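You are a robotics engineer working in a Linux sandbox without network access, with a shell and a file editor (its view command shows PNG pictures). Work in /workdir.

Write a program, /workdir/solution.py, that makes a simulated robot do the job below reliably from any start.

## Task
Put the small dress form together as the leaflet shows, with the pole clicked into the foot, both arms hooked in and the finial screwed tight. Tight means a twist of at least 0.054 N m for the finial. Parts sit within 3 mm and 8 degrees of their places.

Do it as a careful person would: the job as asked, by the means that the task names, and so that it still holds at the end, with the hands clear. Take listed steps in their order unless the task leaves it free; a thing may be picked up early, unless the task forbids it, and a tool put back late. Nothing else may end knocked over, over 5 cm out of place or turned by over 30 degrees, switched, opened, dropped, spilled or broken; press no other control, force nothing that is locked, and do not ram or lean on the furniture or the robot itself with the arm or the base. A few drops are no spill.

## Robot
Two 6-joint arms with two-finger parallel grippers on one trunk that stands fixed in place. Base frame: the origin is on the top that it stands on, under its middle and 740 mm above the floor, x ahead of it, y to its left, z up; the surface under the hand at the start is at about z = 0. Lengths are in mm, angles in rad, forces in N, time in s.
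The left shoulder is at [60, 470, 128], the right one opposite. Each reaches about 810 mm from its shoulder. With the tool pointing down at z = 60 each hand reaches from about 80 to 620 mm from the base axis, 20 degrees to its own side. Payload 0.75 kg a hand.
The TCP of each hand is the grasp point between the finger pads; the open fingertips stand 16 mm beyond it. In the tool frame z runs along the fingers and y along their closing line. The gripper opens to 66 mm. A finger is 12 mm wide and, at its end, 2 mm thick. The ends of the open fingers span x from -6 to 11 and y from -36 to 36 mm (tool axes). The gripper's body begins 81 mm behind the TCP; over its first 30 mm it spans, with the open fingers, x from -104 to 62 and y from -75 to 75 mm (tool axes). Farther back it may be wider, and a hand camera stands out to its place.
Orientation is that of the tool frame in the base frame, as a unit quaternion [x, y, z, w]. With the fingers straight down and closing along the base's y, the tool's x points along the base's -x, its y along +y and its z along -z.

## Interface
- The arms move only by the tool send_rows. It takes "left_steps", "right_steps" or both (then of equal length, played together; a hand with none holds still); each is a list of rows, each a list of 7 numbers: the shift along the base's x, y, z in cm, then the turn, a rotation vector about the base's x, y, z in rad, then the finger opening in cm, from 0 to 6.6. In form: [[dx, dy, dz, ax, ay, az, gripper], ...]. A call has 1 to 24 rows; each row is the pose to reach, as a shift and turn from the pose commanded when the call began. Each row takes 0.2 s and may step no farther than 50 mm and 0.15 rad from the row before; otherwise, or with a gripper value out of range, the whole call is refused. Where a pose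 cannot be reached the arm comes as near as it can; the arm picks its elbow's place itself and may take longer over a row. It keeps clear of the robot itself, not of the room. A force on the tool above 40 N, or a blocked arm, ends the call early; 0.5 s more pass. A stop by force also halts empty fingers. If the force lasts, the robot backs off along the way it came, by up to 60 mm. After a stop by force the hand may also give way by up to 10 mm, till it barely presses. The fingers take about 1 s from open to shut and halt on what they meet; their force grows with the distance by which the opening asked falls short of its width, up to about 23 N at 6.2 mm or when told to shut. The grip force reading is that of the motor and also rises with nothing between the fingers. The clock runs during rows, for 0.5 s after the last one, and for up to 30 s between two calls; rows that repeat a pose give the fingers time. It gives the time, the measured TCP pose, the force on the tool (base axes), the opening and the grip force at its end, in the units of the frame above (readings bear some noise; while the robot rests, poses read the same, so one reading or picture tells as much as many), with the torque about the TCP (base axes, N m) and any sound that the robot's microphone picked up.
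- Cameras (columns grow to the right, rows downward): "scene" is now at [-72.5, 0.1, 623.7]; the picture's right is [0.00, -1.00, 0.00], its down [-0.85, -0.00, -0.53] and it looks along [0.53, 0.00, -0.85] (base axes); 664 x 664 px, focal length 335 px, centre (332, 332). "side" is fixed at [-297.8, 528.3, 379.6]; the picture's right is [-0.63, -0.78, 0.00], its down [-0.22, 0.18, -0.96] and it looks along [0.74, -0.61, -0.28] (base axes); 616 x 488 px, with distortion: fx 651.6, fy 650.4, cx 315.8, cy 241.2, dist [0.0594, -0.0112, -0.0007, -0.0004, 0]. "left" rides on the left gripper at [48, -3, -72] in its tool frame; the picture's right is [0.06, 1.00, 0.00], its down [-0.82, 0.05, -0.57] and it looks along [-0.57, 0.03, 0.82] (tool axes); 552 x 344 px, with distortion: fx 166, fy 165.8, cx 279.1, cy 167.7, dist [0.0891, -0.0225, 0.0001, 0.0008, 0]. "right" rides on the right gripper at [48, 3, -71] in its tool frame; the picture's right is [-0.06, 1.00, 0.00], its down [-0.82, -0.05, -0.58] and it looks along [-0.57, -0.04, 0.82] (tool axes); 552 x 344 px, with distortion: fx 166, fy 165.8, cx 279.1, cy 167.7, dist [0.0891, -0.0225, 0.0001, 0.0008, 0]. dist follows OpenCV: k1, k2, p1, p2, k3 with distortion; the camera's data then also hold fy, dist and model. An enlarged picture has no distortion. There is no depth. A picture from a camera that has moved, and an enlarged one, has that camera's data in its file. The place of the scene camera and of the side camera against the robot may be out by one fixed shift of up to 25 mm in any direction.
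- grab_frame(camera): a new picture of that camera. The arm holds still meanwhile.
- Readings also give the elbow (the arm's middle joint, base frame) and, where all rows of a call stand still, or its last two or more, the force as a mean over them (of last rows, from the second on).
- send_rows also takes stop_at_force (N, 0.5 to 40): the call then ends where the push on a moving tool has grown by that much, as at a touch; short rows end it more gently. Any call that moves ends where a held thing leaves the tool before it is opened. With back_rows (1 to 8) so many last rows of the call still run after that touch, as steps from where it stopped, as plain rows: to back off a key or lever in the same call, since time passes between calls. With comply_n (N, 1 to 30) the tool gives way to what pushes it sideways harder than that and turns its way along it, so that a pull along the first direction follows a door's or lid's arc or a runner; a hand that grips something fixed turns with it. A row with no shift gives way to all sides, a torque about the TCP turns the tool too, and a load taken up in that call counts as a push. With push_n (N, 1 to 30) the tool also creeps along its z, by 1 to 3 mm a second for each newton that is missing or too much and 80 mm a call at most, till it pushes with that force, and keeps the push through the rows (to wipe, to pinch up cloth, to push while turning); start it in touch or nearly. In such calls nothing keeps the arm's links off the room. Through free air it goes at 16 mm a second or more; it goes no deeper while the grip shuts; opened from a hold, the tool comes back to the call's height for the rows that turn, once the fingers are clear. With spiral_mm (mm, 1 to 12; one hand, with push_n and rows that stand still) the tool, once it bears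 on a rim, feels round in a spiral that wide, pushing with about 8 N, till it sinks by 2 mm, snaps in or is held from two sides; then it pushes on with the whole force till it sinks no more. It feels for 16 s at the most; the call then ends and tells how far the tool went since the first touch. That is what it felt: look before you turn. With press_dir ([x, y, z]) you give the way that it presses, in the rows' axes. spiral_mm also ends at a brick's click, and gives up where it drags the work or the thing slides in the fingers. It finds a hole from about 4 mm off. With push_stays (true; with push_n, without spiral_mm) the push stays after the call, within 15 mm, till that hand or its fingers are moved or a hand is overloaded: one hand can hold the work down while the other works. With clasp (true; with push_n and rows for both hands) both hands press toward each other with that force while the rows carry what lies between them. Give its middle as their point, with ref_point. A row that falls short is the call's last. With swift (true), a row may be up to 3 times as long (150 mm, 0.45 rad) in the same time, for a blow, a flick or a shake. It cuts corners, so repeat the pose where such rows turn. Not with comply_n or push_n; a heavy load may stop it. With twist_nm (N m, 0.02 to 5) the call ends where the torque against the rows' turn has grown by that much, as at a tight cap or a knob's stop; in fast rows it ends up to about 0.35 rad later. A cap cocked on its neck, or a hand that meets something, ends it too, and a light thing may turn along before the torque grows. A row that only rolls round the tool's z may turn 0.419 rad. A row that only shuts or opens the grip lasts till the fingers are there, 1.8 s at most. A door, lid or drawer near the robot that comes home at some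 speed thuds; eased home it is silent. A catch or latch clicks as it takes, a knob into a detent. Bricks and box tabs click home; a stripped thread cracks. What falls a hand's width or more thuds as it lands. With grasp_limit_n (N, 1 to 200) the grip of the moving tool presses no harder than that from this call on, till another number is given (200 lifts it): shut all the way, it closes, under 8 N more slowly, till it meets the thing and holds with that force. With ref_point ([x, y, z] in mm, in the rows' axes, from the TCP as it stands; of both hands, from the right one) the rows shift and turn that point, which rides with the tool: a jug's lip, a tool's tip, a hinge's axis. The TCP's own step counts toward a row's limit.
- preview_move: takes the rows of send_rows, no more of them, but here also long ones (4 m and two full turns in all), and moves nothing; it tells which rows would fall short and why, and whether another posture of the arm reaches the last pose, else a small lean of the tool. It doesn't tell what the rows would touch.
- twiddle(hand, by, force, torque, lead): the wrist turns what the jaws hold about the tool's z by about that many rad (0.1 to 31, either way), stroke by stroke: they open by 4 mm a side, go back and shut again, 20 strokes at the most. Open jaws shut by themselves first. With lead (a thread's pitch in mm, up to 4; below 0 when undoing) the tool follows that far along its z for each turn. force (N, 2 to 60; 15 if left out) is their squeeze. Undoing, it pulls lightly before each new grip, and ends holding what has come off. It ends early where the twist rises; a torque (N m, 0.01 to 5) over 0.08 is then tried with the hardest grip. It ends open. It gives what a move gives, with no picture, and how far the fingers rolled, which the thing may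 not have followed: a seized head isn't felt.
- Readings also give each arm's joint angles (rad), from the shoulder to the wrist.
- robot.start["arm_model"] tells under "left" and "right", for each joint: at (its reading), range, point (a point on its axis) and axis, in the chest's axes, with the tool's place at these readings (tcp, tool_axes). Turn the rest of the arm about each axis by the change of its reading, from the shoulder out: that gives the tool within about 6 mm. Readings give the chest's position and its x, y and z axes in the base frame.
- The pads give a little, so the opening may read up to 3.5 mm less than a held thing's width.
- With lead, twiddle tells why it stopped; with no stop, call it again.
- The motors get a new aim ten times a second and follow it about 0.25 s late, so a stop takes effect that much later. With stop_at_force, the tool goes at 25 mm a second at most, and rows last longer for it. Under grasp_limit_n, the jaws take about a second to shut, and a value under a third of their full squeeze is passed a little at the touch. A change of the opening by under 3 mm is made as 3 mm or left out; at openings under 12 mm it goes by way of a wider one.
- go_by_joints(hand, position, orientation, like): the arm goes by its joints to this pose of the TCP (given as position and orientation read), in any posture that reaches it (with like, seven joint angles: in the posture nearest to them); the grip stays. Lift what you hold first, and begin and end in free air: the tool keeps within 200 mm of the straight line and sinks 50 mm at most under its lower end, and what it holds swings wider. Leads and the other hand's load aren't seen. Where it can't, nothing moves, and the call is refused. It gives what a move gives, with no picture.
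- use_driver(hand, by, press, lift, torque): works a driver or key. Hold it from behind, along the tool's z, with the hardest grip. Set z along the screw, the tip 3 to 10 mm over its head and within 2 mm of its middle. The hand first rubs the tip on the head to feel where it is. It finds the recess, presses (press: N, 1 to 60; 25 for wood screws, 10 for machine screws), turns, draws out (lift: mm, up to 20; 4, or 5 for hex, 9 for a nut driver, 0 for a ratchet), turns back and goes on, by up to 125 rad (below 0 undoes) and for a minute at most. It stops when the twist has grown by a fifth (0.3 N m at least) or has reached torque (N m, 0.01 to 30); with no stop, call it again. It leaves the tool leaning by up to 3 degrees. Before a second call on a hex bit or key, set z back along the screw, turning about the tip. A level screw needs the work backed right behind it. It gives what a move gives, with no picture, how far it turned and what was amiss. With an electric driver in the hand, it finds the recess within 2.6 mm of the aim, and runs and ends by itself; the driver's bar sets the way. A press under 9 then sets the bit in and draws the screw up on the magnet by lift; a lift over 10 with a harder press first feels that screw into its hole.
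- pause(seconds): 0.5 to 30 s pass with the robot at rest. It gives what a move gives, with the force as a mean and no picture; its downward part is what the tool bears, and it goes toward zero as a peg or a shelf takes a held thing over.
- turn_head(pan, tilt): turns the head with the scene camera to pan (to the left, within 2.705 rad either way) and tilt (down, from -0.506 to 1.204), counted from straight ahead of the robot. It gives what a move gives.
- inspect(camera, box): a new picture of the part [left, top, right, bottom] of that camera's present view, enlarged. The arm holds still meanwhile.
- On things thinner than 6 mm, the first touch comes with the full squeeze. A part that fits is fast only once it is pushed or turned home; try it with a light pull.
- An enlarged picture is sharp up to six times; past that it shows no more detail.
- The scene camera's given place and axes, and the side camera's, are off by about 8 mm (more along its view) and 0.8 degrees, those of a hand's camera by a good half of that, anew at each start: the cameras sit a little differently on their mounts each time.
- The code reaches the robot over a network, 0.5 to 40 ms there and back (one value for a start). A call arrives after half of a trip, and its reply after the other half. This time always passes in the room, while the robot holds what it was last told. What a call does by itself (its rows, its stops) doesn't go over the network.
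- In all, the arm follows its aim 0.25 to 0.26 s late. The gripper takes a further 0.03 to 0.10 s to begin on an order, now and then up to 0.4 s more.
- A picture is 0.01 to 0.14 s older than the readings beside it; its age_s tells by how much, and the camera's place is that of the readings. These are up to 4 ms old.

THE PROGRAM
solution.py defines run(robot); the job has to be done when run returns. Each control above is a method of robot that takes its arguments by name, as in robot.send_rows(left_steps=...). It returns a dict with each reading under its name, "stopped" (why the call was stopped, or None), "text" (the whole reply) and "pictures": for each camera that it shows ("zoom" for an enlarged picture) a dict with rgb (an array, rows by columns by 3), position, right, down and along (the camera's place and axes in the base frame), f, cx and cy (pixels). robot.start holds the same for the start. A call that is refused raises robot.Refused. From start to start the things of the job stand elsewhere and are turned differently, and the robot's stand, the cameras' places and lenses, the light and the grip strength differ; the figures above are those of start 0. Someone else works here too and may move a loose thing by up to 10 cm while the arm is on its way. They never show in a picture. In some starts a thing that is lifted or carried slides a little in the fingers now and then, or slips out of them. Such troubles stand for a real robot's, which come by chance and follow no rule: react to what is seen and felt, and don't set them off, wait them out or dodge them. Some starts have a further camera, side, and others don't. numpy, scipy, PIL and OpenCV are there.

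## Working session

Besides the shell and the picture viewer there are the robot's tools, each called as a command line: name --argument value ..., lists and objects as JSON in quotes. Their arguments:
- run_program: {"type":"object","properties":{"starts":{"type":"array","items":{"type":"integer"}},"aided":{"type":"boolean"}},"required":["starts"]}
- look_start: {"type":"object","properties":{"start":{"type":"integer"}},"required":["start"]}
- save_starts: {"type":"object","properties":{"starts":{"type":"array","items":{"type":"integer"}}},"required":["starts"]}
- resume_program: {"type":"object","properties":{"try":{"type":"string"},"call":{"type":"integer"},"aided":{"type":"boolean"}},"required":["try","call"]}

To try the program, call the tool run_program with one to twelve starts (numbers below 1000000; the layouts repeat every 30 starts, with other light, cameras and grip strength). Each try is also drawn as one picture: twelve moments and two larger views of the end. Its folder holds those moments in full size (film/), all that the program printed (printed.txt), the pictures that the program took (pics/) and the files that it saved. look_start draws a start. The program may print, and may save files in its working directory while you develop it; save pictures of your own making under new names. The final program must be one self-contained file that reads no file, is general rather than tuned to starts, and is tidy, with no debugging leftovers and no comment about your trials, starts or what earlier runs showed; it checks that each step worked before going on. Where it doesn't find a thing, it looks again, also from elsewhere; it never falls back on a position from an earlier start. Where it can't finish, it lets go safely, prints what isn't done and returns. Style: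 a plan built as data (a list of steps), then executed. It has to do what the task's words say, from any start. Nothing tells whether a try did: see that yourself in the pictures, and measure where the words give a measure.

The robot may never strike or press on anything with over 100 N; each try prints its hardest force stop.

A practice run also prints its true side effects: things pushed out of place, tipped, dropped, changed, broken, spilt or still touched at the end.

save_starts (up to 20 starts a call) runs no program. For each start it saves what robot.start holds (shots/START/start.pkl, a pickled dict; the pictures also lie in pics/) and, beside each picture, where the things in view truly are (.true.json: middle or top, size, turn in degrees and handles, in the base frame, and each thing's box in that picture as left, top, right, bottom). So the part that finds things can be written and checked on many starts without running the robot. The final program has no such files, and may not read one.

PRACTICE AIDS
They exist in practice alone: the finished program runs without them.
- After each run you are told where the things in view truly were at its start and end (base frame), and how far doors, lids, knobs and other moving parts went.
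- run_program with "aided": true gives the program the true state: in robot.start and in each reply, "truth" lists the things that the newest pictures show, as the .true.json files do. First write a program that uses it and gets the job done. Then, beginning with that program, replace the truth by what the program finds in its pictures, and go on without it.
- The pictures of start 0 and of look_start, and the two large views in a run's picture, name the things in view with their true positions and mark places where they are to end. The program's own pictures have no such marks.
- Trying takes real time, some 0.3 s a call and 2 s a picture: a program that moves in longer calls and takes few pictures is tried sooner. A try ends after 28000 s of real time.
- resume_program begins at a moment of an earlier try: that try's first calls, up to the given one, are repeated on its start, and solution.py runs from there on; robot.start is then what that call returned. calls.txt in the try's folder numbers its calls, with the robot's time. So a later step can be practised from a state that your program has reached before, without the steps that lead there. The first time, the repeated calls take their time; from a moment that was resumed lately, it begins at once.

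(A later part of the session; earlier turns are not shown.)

```bash
cd /workdir; ls; wc -l src/*.py *.py
```

```text
__pycache__
dev.py
devc.py
exp1.py
exp2.py
exp3.py
exp4.py
exp5.py
grid.pkl
kin.py
lib.py
m1.png
m2.png
mont.py
pics
plot.py
rec.py
runs
shots
solution.py
src
start0
t1.py
t2.py
t3.py
t4.py
t5.py
t6.py
t7.py
t_grid.py
t_hand.py
t_kin.py
t_shape.py
t_views.py
truth.py
views0.pkl
    99 src/a_base.py
    87 src/b_view.py
   140 src/c_grid.py
   216 src/d_shape.py
   119 src/e_parts.py
   150 src/f_arm.py
   124 src/g_space.py
   153 src/h_rig.py
   117 src/i_find.py
    99 src/j_bench.py
    45 dev.py
    22 devc.py
    32 exp1.py
    28 exp2.py
    13 exp3.py
    26 exp4.py
    14 exp5.py
    25 kin.py
    20 lib.py
    12 mont.py
     8 plot.py
    40 rec.py
    14 solution.py
    13 t1.py
    23 t2.py
    14 t3.py
    19 t4.py
    29 t5.py
     9 t6.py
    18 t7.py
    18 t_grid.py
    31 t_hand.py
    44 t_kin.py
    56 t_shape.py
    25 t_views.py
    10 truth.py
  1912 total
```

```bash
cd /workdir; cat src/a_base.py src/b_view.py src/c_grid.py
```

```text
"""Puts the small dress form together: pole, stem, four body blocks, two arms, neck, plate, finial.

The arms are soft and read their own place badly, so everything is measured by sight. The grid on the
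project board is the common frame ("world") of all cameras; known shapes are fitted to picture edges.
Lengths are in mm, angles in rad. A pose is a 4 x 4 matrix.
"""
import copy

import cv2
import numpy as np
from scipy.ndimage import gaussian_filter1d
from scipy.spatial import ConvexHull
from scipy.spatial.transform import Rotation

DEG = np.pi / 180
EX, EY, EZ = np.eye(3)
BOARD_TOP = 9.0


class Trouble(Exception):
    """A step that did not work."""


# ---------------------------------------------------------------- geometry

def rot(vector):
    return cv2.Rodrigues(np.asarray(vector, float))[0]


def rotvec(matrix):
    return Rotation.from_matrix(matrix[:3, :3]).as_rotvec()


def pose(position=(0, 0, 0), rotation=None):
    out = np.eye(4)
    out[:3, 3] = position
    if rotation is not None:
        out[:3, :3] = rotation
    return out


def inv(p):
    return pose(-p[:3, :3].T @ p[:3, 3], p[:3, :3].T)


def apply(p, points):
    return np.asarray(points, float) @ p[:3, :3].T + p[:3, 3]


def nudge(p, step):
    """The pose shifted by step[:3] and turned about its own origin by step[3:], in outer axes."""
    return pose(p[:3, 3] + step[:3], rot(step[3:]) @ p[:3, :3])


def gap(a, b):
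    """The step that nudges pose b to pose a."""
    return np.r_[a[:3, 3] - b[:3, 3], rotvec(a[:3, :3] @ b[:3, :3].T)]


def shifted(p, shift):
    return pose(p[:3, 3] + shift, p[:3, :3])


def upright(position, yaw):
    return pose(position, rot(EZ * yaw))


def aimed(position, azimuth, lean, roll=0.0):
    """Tool pose whose fingers lean from straight down toward an azimuth; at roll 0 its camera is beneath."""
    return pose(position, rot(EZ * azimuth) @ rot(EY * (np.pi - lean)) @ rot(EZ * roll))


def backed(tool, distance):
    return shifted(tool, -distance * tool[:3, 2])


def yaw_of(p):
    return np.arctan2(p[1, 0] - p[0, 1], p[0, 0] + p[1, 1])


def lean_of(p):
    return np.arccos(np.clip(p[2, 2], -1, 1))


def wrap(angle, period=2 * np.pi):
    return (angle + period / 2) % period - period / 2


def norm(v):
    return np.linalg.norm(v, axis=-1)


def unit(v):
    return v / np.maximum(norm(v), 1e-12)[..., None]


def spread(shift, turn):
    """Standard deviations of a pose: mm and degrees, each one number or three."""
    return np.r_[np.ones(3) * shift, np.ones(3) * turn * DEG]
# ---------------------------------------------------------------- pictures

class View:
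    """A picture without distortion and the pose of its camera (right, down, along) in the world."""

    def __init__(self, picture, camera):
        self.rgb = np.asarray(picture["rgb"], np.float32)
        self.f = float(picture["f"])
        self.centre = np.array([picture["cx"], picture["cy"]], float) - 0.5
        if "dist" in picture:
            lens = [np.array([[self.f, 0, self.centre[0]], [0, fy, self.centre[1]], [0, 0, 1]])
                    for fy in (picture["fy"], self.f)]
            self.rgb = cv2.undistort(self.rgb, lens[0], np.array(picture["dist"], float), None, lens[1])
        self.size = np.array(self.rgb.shape[1::-1])
        self.camera = camera
        self.log = np.log(cv2.GaussianBlur(self.rgb, (0, 0), 0.6) + 12)

    def project(self, points):
        local = apply(inv(self.camera), points)
        return self.f * local[..., :2] / np.maximum(local[..., 2:], 1e-3) + self.centre

    def rays(self, pixels):
        xy = (np.asarray(pixels, float) - self.centre) / self.f
        return np.concatenate([xy, np.ones_like(xy[..., :1])], -1) @ self.camera[:3, :3].T

    def on_level(self, pixels, z):
        rays, eye = self.rays(pixels), self.camera[:3, 3]
        return eye + rays * ((z - eye[2]) / np.minimum(rays[..., 2:], -1e-6))

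    def inside(self, pixels, margin=2):
        return np.all((pixels >= margin) & (pixels < self.size - 1 - margin), axis=-1)

    def sees(self, points, margin=2):
        return self.inside(self.project(points), margin) & (self.depth(points) > 10)

    def depth(self, points):
        return (points - self.camera[:3, 3]) @ self.camera[:3, 2]

    def frame(self, points, tangents):
        """Pixels of points on an edge, and the unit tangents and normals of the edge in the picture."""
        pixels = self.project(points)
        along = unit(self.project(points + 0.05 * tangents) - pixels)
        return pixels, along, np.stack([along[:, 1], -along[:, 0]], -1)

    def slopes(self, points, normals):
        """How far pixels move along their normals for each mm that their points move in the world."""
        local = apply(inv(self.camera), points)
        z = local[:, 2:]
        rows = np.c_[normals, -np.sum(normals * local[:, :2], 1, keepdims=True) / z] * self.f / z
        return rows @ self.camera[:3, :3].T


def sample(image, pixels):
    if not len(pixels):
        return np.zeros(pixels.shape[:-1] + image.shape[2:], np.float32)
    flat = np.clip(pixels, -1e4, 1e4).reshape(len(pixels), -1, 2).astype(np.float32)
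    out = cv2.remap(image, flat[..., 0], flat[..., 1], cv2.INTER_LINEAR, borderMode=cv2.BORDER_REPLICATE)
    return out.reshape(pixels.shape[:-1] + image.shape[2:])


def strips(image, pixels, along, normals, offsets, half_length):
    """Profiles of an image across an edge, each a mean over a short piece of it."""
    lengths = np.linspace(-1, 1, 7)[None, :] * np.reshape(half_length, (-1, 1))
    grid = (pixels[:, None, None] + offsets[None, :, None, None] * normals[:, None, None]
            + lengths[:, None, :, None] * along[:, None, None])
    return sample(image, grid).mean(2)


def peaks(profiles, offsets, preference):
    """Offset and height of the best local maximum in each profile."""
    middle = profiles[:, 1:-1]
    is_peak = (middle >= profiles[:, :-2]) & (middle > profiles[:, 2:])
    at = np.argmax(np.where(is_peak, middle * preference[..., 1:-1], -1e9), 1) + 1
    row = np.arange(len(at))
    a, b, c = profiles[row, at - 1], profiles[row, at], profiles[row, at + 1]
    fine = np.clip(0.5 * (a - c) / np.minimum(a - 2 * b + c, -1e-9), -1, 1)
    return offsets[at] + fine * (offsets[1] - offsets[0]), np.where(is_peak[row, at - 1], b, 0)


def solve_step(rows, misses, sigma, offset, information):
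    """One robust least-squares step with a prior; gives the step and the information gained."""
    step = np.zeros(rows.shape[1])
    for scale in (6, 3, 1.5, 1.5):
        weights = 1 / (1 + ((misses - rows @ step) / (scale * sigma)) ** 2) ** 2 / sigma ** 2
        gained = rows.T @ (rows * weights[:, None])
        step = np.linalg.solve(gained + information, rows.T @ (weights * misses) - information @ offset)
    return step, gained
# ---------------------------------------------------------------- the board's grid

GRID_STEP = 50.0
BOARD_X, BOARD_Y = (-170.0, 350.0), (-350.0, 350.0)


def line_image(view):
    """Thin bright lines on the dull board; zero near strong edges and on other colours."""
    grey = view.log.mean(2)
    ridge = grey - cv2.GaussianBlur(grey, (0, 0), 2.2)
    calm = cv2.medianBlur(view.log, 5)
    level = calm.mean(2)
    kernel = np.ones((7, 7), np.uint8)
    contrast = cv2.dilate(level, kernel) - cv2.erode(level, kernel)
    warmth = calm[..., 0] - calm[..., 2]
    board = (contrast < 0.16) & (level > 3.9) & (level < 5.3) & (warmth > -0.1) & (warmth < 0.45)
    board = cv2.erode(board.astype(np.uint8), np.ones((3, 3), np.uint8))
    return np.clip(ridge, -0.05, 0.08) * board, board


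def over_board(points, margin=0.0):
    return ((points[..., 0] > BOARD_X[0] - margin) & (points[..., 0] < BOARD_X[1] + margin)
            & (np.abs(points[..., 1]) < BOARD_Y[1] + margin))


def board_shift(view, ticks):
    """The shift of the camera (x and y among ticks) that lays the board's rim on its edge in the picture."""
    along_x, along_y = (np.arange(low + 10, high, 10) for low, high in (BOARD_X, BOARD_Y))
    rim = [(x, y, side, 0) for x, side in zip(BOARD_X, (-1, 1)) for y in along_y]
    rim = np.array(rim + [(x, y, 0, side) for y, side in zip(BOARD_Y, (-1, 1)) for x in along_x])
    level = view.log.mean(2)

    def contrast(shift):
        outer, inner = (np.c_[rim[:, :2] - shift[:2] + way * rim[:, 2:], np.full(len(rim), 5)] for way in (14, -14))
        step = sample(level, view.project(outer)) - sample(level, view.project(inner))
        return np.sum(np.clip(step, -0.2, 0.5) * (view.sees(outer) & view.sees(inner)))

    return max((np.array([x, y, 0]) for x in ticks for y in ticks), key=contrast)


def sharpest_turn(rays, weights, family, reach, bin_width):
    """The turn (about the family's axis and z) that gathers the pixels of one family of lines best."""
    def score(about_axis, about_z):
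        turned = rays @ rot(np.eye(3)[family] * about_axis + EZ * about_z).T.astype(np.float32)
        angle = np.arctan2(turned[:, family], -turned[:, 2])
        counts = np.bincount(((angle + 3.2) / bin_width).astype(int), weights)
        broad = gaussian_filter1d(counts, 5)
        return np.sum((gaussian_filter1d(counts, 0.7) - broad) ** 2 / (broad + 3 * weights.mean()))

    best = np.zeros(2)
    for width, step in ((reach, 0.6 * DEG), (0.6 * DEG, 0.15 * DEG)):
        ticks = np.arange(-np.ceil(width / step), np.ceil(width / step) + 1) * step
        best = max((best + (a, b) for a in ticks for b in ticks), key=lambda t: score(*t))
    return best


def seek_grid(view, lines, reach):
    """Rough camera pose from the directions, spacing and phase of the grid, up to whole squares."""
    rows, columns = np.nonzero(lines > 0.012)
    pixels = np.c_[columns, rows]
    near = over_board(view.on_level(pixels, BOARD_TOP), 60)
    if near.sum() < 300:
        return None
    pixels, weights = pixels[near], lines[rows, columns][near]
    keep = np.argsort(-weights)[:6000]
    pixels, weights = pixels[keep], weights[keep]
    rays = view.rays(pixels).astype(np.float32)
    (rx, rz0), (ry, rz1) = (sharpest_turn(rays, weights, k, reach, 1.0 / view.f) for k in (0, 1))
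    x_axis, y_axis = rot([0, ry, rz1]).T @ EX, rot([rx, 0, rz0]).T @ EY
    u, _, vt = np.linalg.svd(np.array([x_axis, y_axis, np.cross(x_axis, y_axis)]))
    turn = u @ vt
    rays = rays @ turn.T
    slope = rays[:, :2] / np.maximum(-rays[:, 2:], 1e-3)
    eye = view.camera[:3, 3]
    found = []
    for height in (eye[2] - BOARD_TOP) + np.arange(-22, 22.1, 0.5):
        total, shift = 0.0, []
        for k in (0, 1):
            phase = (eye[k] + height * slope[:, k]) % GRID_STEP
            counts = np.bincount((phase * 2).astype(int) % 100, weights, 100)
            counts = gaussian_filter1d(counts, 1.5, mode="wrap")
            total += counts.max()
            shift.append(-wrap((np.argmax(counts) + 0.5) / 2, GRID_STEP))
        found.append((total, eye[0] + shift[0], eye[1] + shift[1], height + BOARD_TOP))
    return pose(max(found)[1:], turn @ view.camera[:3, :3])


def grid_pieces():
    points, tangents = [], []
    for x in np.arange(-150, 301, GRID_STEP):
        for y in np.arange(-325, 326, 10.0):
            points.append((x, y, BOARD_TOP))
            tangents.append(EY)
    for y in np.arange(-300, 301, GRID_STEP):
        for x in np.arange(-145, 326, 10.0):
            points.append((x, y, BOARD_TOP))
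            tangents.append(EX)
    return np.array(points), np.array(tangents)


GRID_POINTS, GRID_TANGENTS = grid_pieces()


def track_grid(views, camera, sigma, reaches=(4, 3, 2, 1.5)):
    """Camera pose that lays the grid on its lines in views taken from one place.

    Gives the pose, its information matrix, and the number and share of line pieces that were found.
    """
    images = [line_image(v) for v in views]
    prior, information = camera, np.diag(1 / sigma ** 2)
    gained, count, share = np.zeros((6, 6)), 0, 0.0
    for reach in reaches:
        rows, misses, tried = [], [], 0
        offsets = np.arange(-reach - 0.5, reach + 0.6, 0.5)
        for view, (lines, board) in zip(views, images):
            view.camera = camera
            pixels, along, normals = view.frame(GRID_POINTS, GRID_TANGENTS)
            seen = view.inside(pixels, 6) & (view.depth(GRID_POINTS) > 20)
            seen[seen] = board[tuple(np.round(pixels[seen]).astype(int).T[::-1])] > 0
            if not seen.any():
                continue
            points, pixels, along, normals = GRID_POINTS[seen], pixels[seen], along[seen], normals[seen]
            half = norm(view.project(points + 4 * GRID_TANGENTS[seen]) - pixels)
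            miss, height = peaks(strips(lines, pixels, along, normals, offsets, half), offsets,
                                 np.ones_like(offsets))
            good = height > 0.012
            tried += len(good)
            slopes = view.slopes(points[good], normals[good])
            rows.append(-np.c_[slopes, np.cross(points[good] - camera[:3, 3], slopes)])
            misses.append(miss[good])
        if sum(map(len, misses)) < 12:
            return prior, np.zeros((6, 6)), 0, 0.0
        rows, misses = np.concatenate(rows), np.concatenate(misses)
        step, gained = solve_step(rows, misses, 0.4, gap(camera, prior), information)
        camera = nudge(camera, step)
        count = int(np.sum(np.abs(misses - rows @ step) < 0.6))
        share = count / tried
    for view in views:
        view.camera = camera
    return camera, gained, count, share
```

```bash
cd /workdir; cat src/d_shape.py src/e_parts.py
```

```text
# ---------------------------------------------------------------- shapes and their edges

class Hull:
    """A convex body as half-spaces."""

    def __init__(self, corners):
        self.corners = np.asarray(corners, float)
        planes = ConvexHull(self.corners).equations
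        self.planes = planes[np.unique(np.round(planes, 3), axis=0, return_index=True)[1]]
        self.low, self.high = self.corners.min(0), self.corners.max(0)

    def at(self, p):
        moved = copy.copy(self)
        normals = self.planes[:, :3] @ p[:3, :3].T
        moved.planes = np.c_[normals, self.planes[:, 3] - normals @ p[:3, 3]]
        moved.corners = apply(p, self.corners)
        moved.low, moved.high = moved.corners.min(0), moved.corners.max(0)
        return moved

    def skin(self, spacing):
        """Points on the surface: the corners, and others about so far apart."""
        first, second = np.triu_indices(len(self.corners), 1)
        share = np.linspace(0, 1, int(2 * norm(self.high - self.low) / spacing) + 2)[:, None, None]
        points = (self.corners[first] * share + self.corners[second] * (1 - share)).reshape(-1, 3)
        depth = np.sort(points @ self.planes[:, :3].T + self.planes[:, 3], 1)[:, -3:]
        points = points[np.argsort(-np.sum(depth > -0.05, 1), kind="stable")[:np.sum(depth[:, 2] > -0.05)]]
        return np.unique(np.vstack([self.corners, points[np.unique(points // spacing, axis=0, return_index=True)[1]]]),
                         axis=0)

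    def distance(self, points):
        """Never more than the true distance; below zero inside."""
        return (points @ self.planes[:, :3].T + self.planes[:, 3]).max(-1)

    def in_way(self, eye, points):
        """Whether the body may stand between the eye and any of the points."""
        middle, reach = (self.low + self.high) / 2 - eye, norm(self.high - self.low) / 2 + 1
        rays = unit(points - eye)
        return norm(middle - np.maximum(rays @ middle, 0)[:, None] * rays).min() < reach

    def hides(self, eye, points, grow):
        start = self.planes[:, :3] @ eye + self.planes[:, 3] - grow
        rate = (points - eye) @ self.planes[:, :3].T
        cross = -start / np.where(np.abs(rate) < 1e-9, 1e-9, rate)
        enter = np.where(rate < 0, cross, 0).max(1)
        leave = np.where(rate >= 0, cross, 1).min(1)
        return np.maximum(enter, 0) < np.minimum(leave, 1)


def box(x, y, z):
    return Hull([(a, b, c) for a in x for b in y for c in z])


def ring(z, a, b, count):
    angles = (np.arange(count) + 0.5) * 2 * np.pi / count
    stretch = np.sqrt(2) if count == 4 else 1
    return np.c_[a * stretch * np.cos(angles), b * stretch * np.sin(angles), np.full(count, z)]


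def cylinder(centre, radius, low, high):
    return Hull(np.vstack([ring(z, radius * 1.04, radius * 1.04, 12) for z in (low, high)]) + [*centre[:2], 0])


def cuts(length):
    return max(1, int(round(length / 2.5)))


class Shape:
    """A rigid thing as convex hulls and as the edge pieces that a picture can show of it.

    Each piece has a point, a tangent, the normals of the two faces that meet there, the way to its
    darker side (or zeros), whether it shows also inside the outline, and a weight.
    """

    def __init__(self):
        self.pieces, self.hulls = np.zeros((0, 17)), []

    def edge(self, place, start, end, normals, dark=(0, 0, 0), sharp=True, weight=1.0):
        count, turn = cuts(norm(end - start)), place[:3, :3]
        rest = np.r_[turn @ unit(end - start), turn @ normals[0], turn @ normals[1], turn @ dark, sharp, weight]
        points = apply(place, start + (np.arange(count)[:, None] + 0.5) / count * (end - start))
        self.pieces = np.vstack([self.pieces, np.c_[points, np.tile(rest, (count, 1))]])

    def loft(self, rings, count=48, place=np.eye(4), rims=(0.5, 1.0)):
        """A body through rings (z, half length, half width); rims weighs its lower and upper edge."""
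        corners = np.array([ring(*r, count) for r in rings])
        after = np.roll(corners, -1, 1)
        faces = unit(np.cross(after[1:] - corners[:-1], corners[1:] - after[:-1]))
        faces = np.concatenate([np.tile(-EZ, (1, count, 1)), faces, np.tile(EZ, (1, count, 1))])
        for k in range(len(rings)):
            rim = {0: rims[0], len(rings) - 1: rims[1]}.get(k)
            for i in range(count):
                if rim != 0:
                    self.edge(place, corners[k, i], after[k, i], (faces[k, i], faces[k + 1, i]),
                              sharp=rim is not None, weight=rim or 1.0)
                if k:
                    self.edge(place, corners[k - 1, i], corners[k, i], (faces[k, i - 1], faces[k, i]), sharp=False)
        self.hulls.append(Hull(apply(place, np.vstack([ring(*r, min(count, 16)) for r in rings]))))
        return self

    def band(self, rings, low, high, count=48, place=np.eye(4)):
        """A dark band round a loft."""
        z, a, b = np.array(rings, float).T
        for level, dark in ((low, EZ), (high, -EZ)):
            here, above = (ring(h, np.interp(h, z, a), np.interp(h, z, b), count) for h in (level, level + 0.1))
            for i in range(count):
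                normal = unit(np.cross(here[i] - here[i - 1], above[i] - here[i]))
                self.edge(place, here[i - 1], here[i], (normal, normal), dark)
        return self

    def hole(self, x, z, width, facing=1):
        corners = ring(z, width / 2, width / 2, 4)
        for i in range(4):
            inward = -unit((corners[i - 1] + corners[i]) * (1, 1, 0))
            self.edge(pose((x, 0, 0)), corners[i - 1], corners[i], (facing * EZ,) * 2, inward, weight=2.0)
        return self

    def showing(self, eye):
        """Which pieces show from an eye given in the shape's own frame."""
        points = self.pieces[:, :3]
        first, second = (np.sum(self.pieces[:, k:k + 3] * (eye - points), 1) / norm(eye - points) for k in (6, 9))
        outline = (first > 0) != (second > 0)
        shows = np.where(self.pieces[:, 15] > 0, np.maximum(first, second) > 0.12, outline)
        if len(self.hulls) > 1:
            for hull in self.hulls:
                shows[shows] = ~hull.hides(eye, points[shows], -0.4)
        return shows


def seen_pieces(shape, place, view, blockers):
    """Indices, world points, tangents and dark sides of the pieces that a view can show."""
    eye = view.camera[:3, 3]
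    index = np.nonzero(shape.showing(apply(inv(place), eye)))[0]
    points = apply(place, shape.pieces[index, :3])
    keep = view.sees(points, 4)
    for hull in blockers:
        if keep.any() and hull.distance(eye) > 6 and hull.in_way(eye, points[keep]):
            keep[keep] = ~hull.hides(eye, points[keep], 0.7)
    pieces, turn = shape.pieces[index[keep]], place[:3, :3].T
    return index[keep], points[keep], pieces[:, 3:6] @ turn, pieces[:, 12:15] @ turn


def find_edges(view, points, tangents, dark, reach):
    """For each piece the picture's normal, the offset of the best edge along it, and its strength."""
    pixels, along, normals = view.frame(points, tangents)
    scale = view.f / view.depth(points)
    step = max(0.5, reach / 14)
    offsets = np.arange(-np.ceil(reach / step) - 3, np.ceil(reach / step) + 4) * step
    profile = strips(view.rgb, pixels, along, normals, offsets, np.clip(0.9 * scale, 1, 5))
    slope = gaussian_filter1d(profile, 1.6, axis=1, order=1, mode="nearest") / step
    level = gaussian_filter1d(profile.mean(2), 5, axis=1, mode="nearest") + 30
    side = np.sign(np.sum(view.slopes(points, normals) * dark, 1))[:, None]
    strength = norm(slope) / np.sqrt(3) * (side * slope.mean(2) <= 0)
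    preference = np.exp(-(offsets / reach) ** 2) / level / np.sqrt(strength / level + 0.02)
    miss, height = peaks(strength, offsets, preference)
    return normals, miss, height * step * 2 / level.mean(1)


def outline_shift(view, things, blockers, ticks):
    """The shift of the camera (x and y among ticks) that lays the edges of things on those in the picture."""
    seen = [seen_pieces(thing.shape, thing.place, view, blockers)[1:3] for thing in things]
    points, tangents = (np.vstack(column) for column in zip(*seen))
    level = cv2.GaussianBlur(view.log.mean(2), (0, 0), 1.2)
    slope = np.stack(np.gradient(level)[::-1], -1)

    def score(shift):
        pixels, _, normals = view.frame(points - shift, tangents)
        return np.minimum(np.abs(np.sum(sample(slope, pixels) * normals, 1)), 0.08).sum()

    return max((np.array([x, y, 0]) for x in ticks for y in ticks), key=score)


class Fit:
    """A fitted pose, the share of the expected edges that were there, their number, and the pose's spread."""

    def __init__(self, place, share, count, sigma):
        self.place, self.share, self.count, self.sigma = place, share, count, sigma


def fit_shapes(bodies, views, blockers=(), reaches=(4, 2.5, 1.5, 0.8, 0.5), slack=0.3):
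    """Poses that lay the edges of bodies (shape, guess, sigma) on those in the views, within reaches (mm).

    Each camera may stand off its given place by about slack (mm).
    """
    places, shifts, first_shift = [guess for _, guess, _ in bodies], np.zeros((len(views), 3)), 6 * len(bodies)
    sigma = np.r_[np.concatenate([body[2] for body in bodies]), np.repeat(slack * np.ones(len(views)), 3)]
    information = np.diag(sigma ** -2.0)
    for reach in reaches:
        rows, misses, noises, owners, tried = [np.zeros((0, len(sigma)))], [[]], [[]], [[]], np.zeros(len(bodies))
        hulls = [[hull.at(place) for hull in body[0].hulls] for body, place in zip(bodies, places)]
        for b, (shape, _, _) in enumerate(bodies):
            hiding = [*blockers, *(hull for k, some in enumerate(hulls) if k != b for hull in some)]
            for k, view in enumerate(views):
                index, points, tangents, dark = seen_pieces(shape, shifted(places[b], shifts[k]), view, hiding)
                if len(index) < 3:
                    continue
                scale = view.f / view.depth(points)
                normals, miss, strength = find_edges(view, points, tangents, dark, max(1.5, reach * scale.mean()))
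                good = strength > 0.012
                slopes = view.slopes(points[good], normals[good])
                row = np.zeros((good.sum(), len(sigma)))
                row[:, 6 * b:6 * b + 6] = np.c_[slopes, np.cross(points[good] - places[b][:3, 3], slopes)]
                row[:, first_shift + 3 * k:first_shift + 3 * k + 3] = slopes
                noise = np.hypot(0.35, 0.12 * scale[good] * max(1, reach)) * np.sqrt(1 + 0.03 / strength[good])
                rows.append(row)
                misses.append(miss[good])
                noises.append(noise / np.sqrt(shape.pieces[index[good], 16]))
                owners.append(np.full(good.sum(), b))
                tried[b] += len(index)
        rows, misses, noises, owners = map(np.concatenate, (rows, misses, noises, owners))
        offset = np.r_[np.concatenate([gap(place, body[1]) for body, place in zip(bodies, places)]), shifts.ravel()]
        step, gained = solve_step(rows, misses, noises, offset, information)
        places = [nudge(place, step[6 * b:6 * b + 6]) for b, place in enumerate(places)]
        shifts = shifts + step[first_shift:].reshape(-1, 3)
    counts = np.bincount(owners[np.abs(misses - rows @ step) < 1.5 * noises].astype(int), minlength=len(bodies))
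    left = np.sqrt(np.diag(np.linalg.inv(gained + information)))
    return [Fit(place, counts[b] / max(tried[b], 1), counts[b], left[6 * b:6 * b + 6]) for b, place in enumerate(places)]
# ---------------------------------------------------------------- the parts of the kit

HOLE = 9.6
POLE_LENGTH, STUD_LENGTH, SOCKET_TOP = 228.0, 11.0, 45.0
ARM_HOLE, PEG_LENGTH, LIMB_OFFSET = 31.0, 16.0, 24.4
HOLDER = pose((105, 135, BOARD_TOP))
TINTS = {"cream": (0.5, -0.09, 0.05), "wood": (-0.4, 0.22, 0.22), "brass": (-0.25, 0.12, 0.61),
         "black": (-0.42, -0.11, -0.1), "board": (0, 0, 0)}
FLIPPED, ON_SIDE = pose(rotation=rot(EX * np.pi)), pose(rotation=rot(EX * np.pi / 2))
PADS = ((3.5, 4), (3.5, 9), (6, 13), (0.5, 13))


class Grip:
    """Where the tool is in a part's own frame, how wide the part is there, and how poor a hold that is."""

    def __init__(self, tool, width, cost):
        self.tool, self.width, self.cost = tool, width, cost
        self.opening = min(66.0, width + 10)


def grips_round(point, closing, width, cost, pads=PADS):
    """Grips that close along one line on a point, coming from all round it."""
    across = unit(np.cross(closing, EZ if abs(closing[2]) < 0.9 else EX))
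    for angle in np.arange(0, 360, 7.5) * DEG:
        along = rot(closing * angle) @ np.cross(closing, across)
        for side in (closing, -closing):
            frame = pose(point, np.c_[np.cross(side, along), side, along])
            for rank, (x, z) in enumerate(pads):
                yield Grip(frame @ pose((-x, 0, -z)), width, cost + 0.4 * rank)


class Part:
    """A part of the kit: its shape, its colour, the turns that leave it alike, and where it is now."""

    def __init__(self, name, shape, tint, fold, contacts, rests=(FLIPPED, ON_SIDE), pads=PADS):
        self.name, self.shape, self.tint, self.fold = name, shape, tint, fold
        self.contacts, self.pads, self.rests = contacts, pads, [np.eye(4), *rests]
        self.skin = np.vstack([hull.skin(6) for hull in shape.hulls])
        self.middle = (self.skin.min(0) + self.skin.max(0)) / 2
        self.place, self.fitted = None, False

    def hulls(self, place=None):
        return [hull.at(self.place if place is None else place) for hull in self.shape.hulls]

    def centre(self):
        return apply(self.place, self.middle)

    def turns(self):
        return [upright((0, 0, 0), 2 * np.pi * k / self.fold) for k in range(self.fold)]

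    def grips(self):
        return [grip for contact in self.contacts for grip in grips_round(*contact, self.pads)]


def bearing(degrees):
    return rot(EZ * degrees * DEG) @ EX


def block(name, tint, rings, heights, band=None, holes=(), pads=PADS):
    """A part with a square hole that slides down the pole; its long axis is x."""
    shape = Shape().loft(rings).hole(0, rings[-1][0], HOLE).hole(0, 0, HOLE, -1)
    for x in holes:
        shape.hole(x, rings[-1][0], 6.6)
    if band:
        shape.band(rings, *band)
    z, a, b = np.array(rings, float).T
    ways = (90,) if a.max() > 30 else (90, 0) if a.max() > b.max() else range(0, 180, 30)
    contacts = [(EZ * h, bearing(way), 2 * (a if way == 0 else b).max(), 0.3 * rank)
                for rank, h in enumerate(heights) for way in ways]
    part = Part(name, shape, tint, 2 if a.max() > b.max() else 4, contacts, pads=pads)
    part.height = z[-1]
    return part


def foot():
    disc = [(0, 65, 65), (8.8, 66, 66), (11, 65, 65), (12, 40, 40)]
    shape = Shape().loft(disc, 96, rims=(0.5, 0)).loft([(12, 14, 14), (SOCKET_TOP, 14, 14)], 4, rims=(0, 1))
    return Part("foot", shape.hole(0, SOCKET_TOP, HOLE), "black", 4, [], rests=())


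def pole():
    top = POLE_LENGTH - STUD_LENGTH
    shape = Shape().loft([(0, 4.5, 4.5), (top - 1.6, 4.5, 4.5), (top, 3.2, 3.2)], 4)
    shape.loft([(top, 2.8, 2.8), (POLE_LENGTH - 1.6, 2.8, 2.8), (POLE_LENGTH, 1.9, 1.9)], 12, rims=(0, 0.5))
    contacts = [(EZ * h, way, 9.0, abs(h - 100) / 60) for h in (70, 100, 130, 165, 195) for way in (EX, EY)]
    return Part("pole", shape, None, 4, contacts, rests=(ON_SIDE,), pads=PADS[:3])


def padded_arm():
    """Its origin is where the peg leaves the bracket; the limb hangs down at -x."""
    limb = [(-103, 3.7, 3.7), (-99, 6.7, 6.7), (-29, 9.3, 9.3), (3, 9.5, 9.5), (8, 5.3, 5.3)]
    beside = pose(-EX * LIMB_OFFSET)
    shape = Shape().loft(limb, 24, beside, rims=(0.5, 0)).band(limb, -90, -86, 24, beside)
    shape.loft([(-27, 8, 4), (7, 8, 4), (9.3, 6, 2.5)], 16, pose(EZ * 4, np.c_[EY, EZ, EX]), rims=(0, 0))
    shape.loft([(-PEG_LENGTH, 2, 2), (1 - PEG_LENGTH, 3, 3), (0, 3, 3)], 4, rims=(0, 0))
    contacts = [(np.array([-LIMB_OFFSET, 0, z]), bearing(way), width, cost + 0.3 * (way % 90 > 0))
                for z, width, cost in ((-8, 19, 0), (-35, 18, 0), (-60, 16, 0.3), (-82, 15, 0.6))
                for way in (0, 20, 90, 160)]
    return Part("padded arm", shape, "cream", 1, contacts, rests=(ON_SIDE, inv(ON_SIDE)), pads=PADS[:2])


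def finial():
    rings = [(0, 9.5, 9.5), (5, 12.6, 12.6), (12, 13.5, 13.5), (19, 11.5, 11.5), (25, 4, 4)]
    contacts = [(EZ * 12, bearing(way), 27.0, 0) for way in range(0, 180, 30)]
    return Part("finial", Shape().loft(rings, 24, rims=(0.5, 0)), "wood", 12, contacts, pads=PADS[1:])


def kit():
    return {
        "foot": foot(), "pole": pole(), "first arm": padded_arm(), "second arm": padded_arm(), "finial": finial(),
        "stem": block("wooden stem", "wood", [(0, 13, 13), (12, 16, 16), (30, 12, 12)], (13, 16)),
        "hip": block("hip block", "cream", [(0, 41, 28), (20, 42, 29), (38, 39, 27)], (20, 24), (18.6, 20.9)),
        "waist": block("waist block", "cream", [(0, 39, 27), (27, 31, 22)], (15, 18), (22.5, 24.8)),
        "chest": block("chest block", "cream", [(0, 31, 22), (34, 40, 28)], (24, 27), (24, 26.5)),
        "shoulder": block("shoulder block", "cream", [(0, 40, 28), (16, 44, 23), (27, 43, 16)], (15, 18),
                          holes=(ARM_HOLE, -ARM_HOLE)),
        "neck": block("neck block", "cream", [(0, 16.5, 15.5), (22, 12, 12)], (12, 15)),
        "plate": block("neck plate", "brass", [(0, 13.5, 13.5), (9, 13.5, 13.5)], (6.5, 7.5), pads=PADS[2:]),
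    }
```

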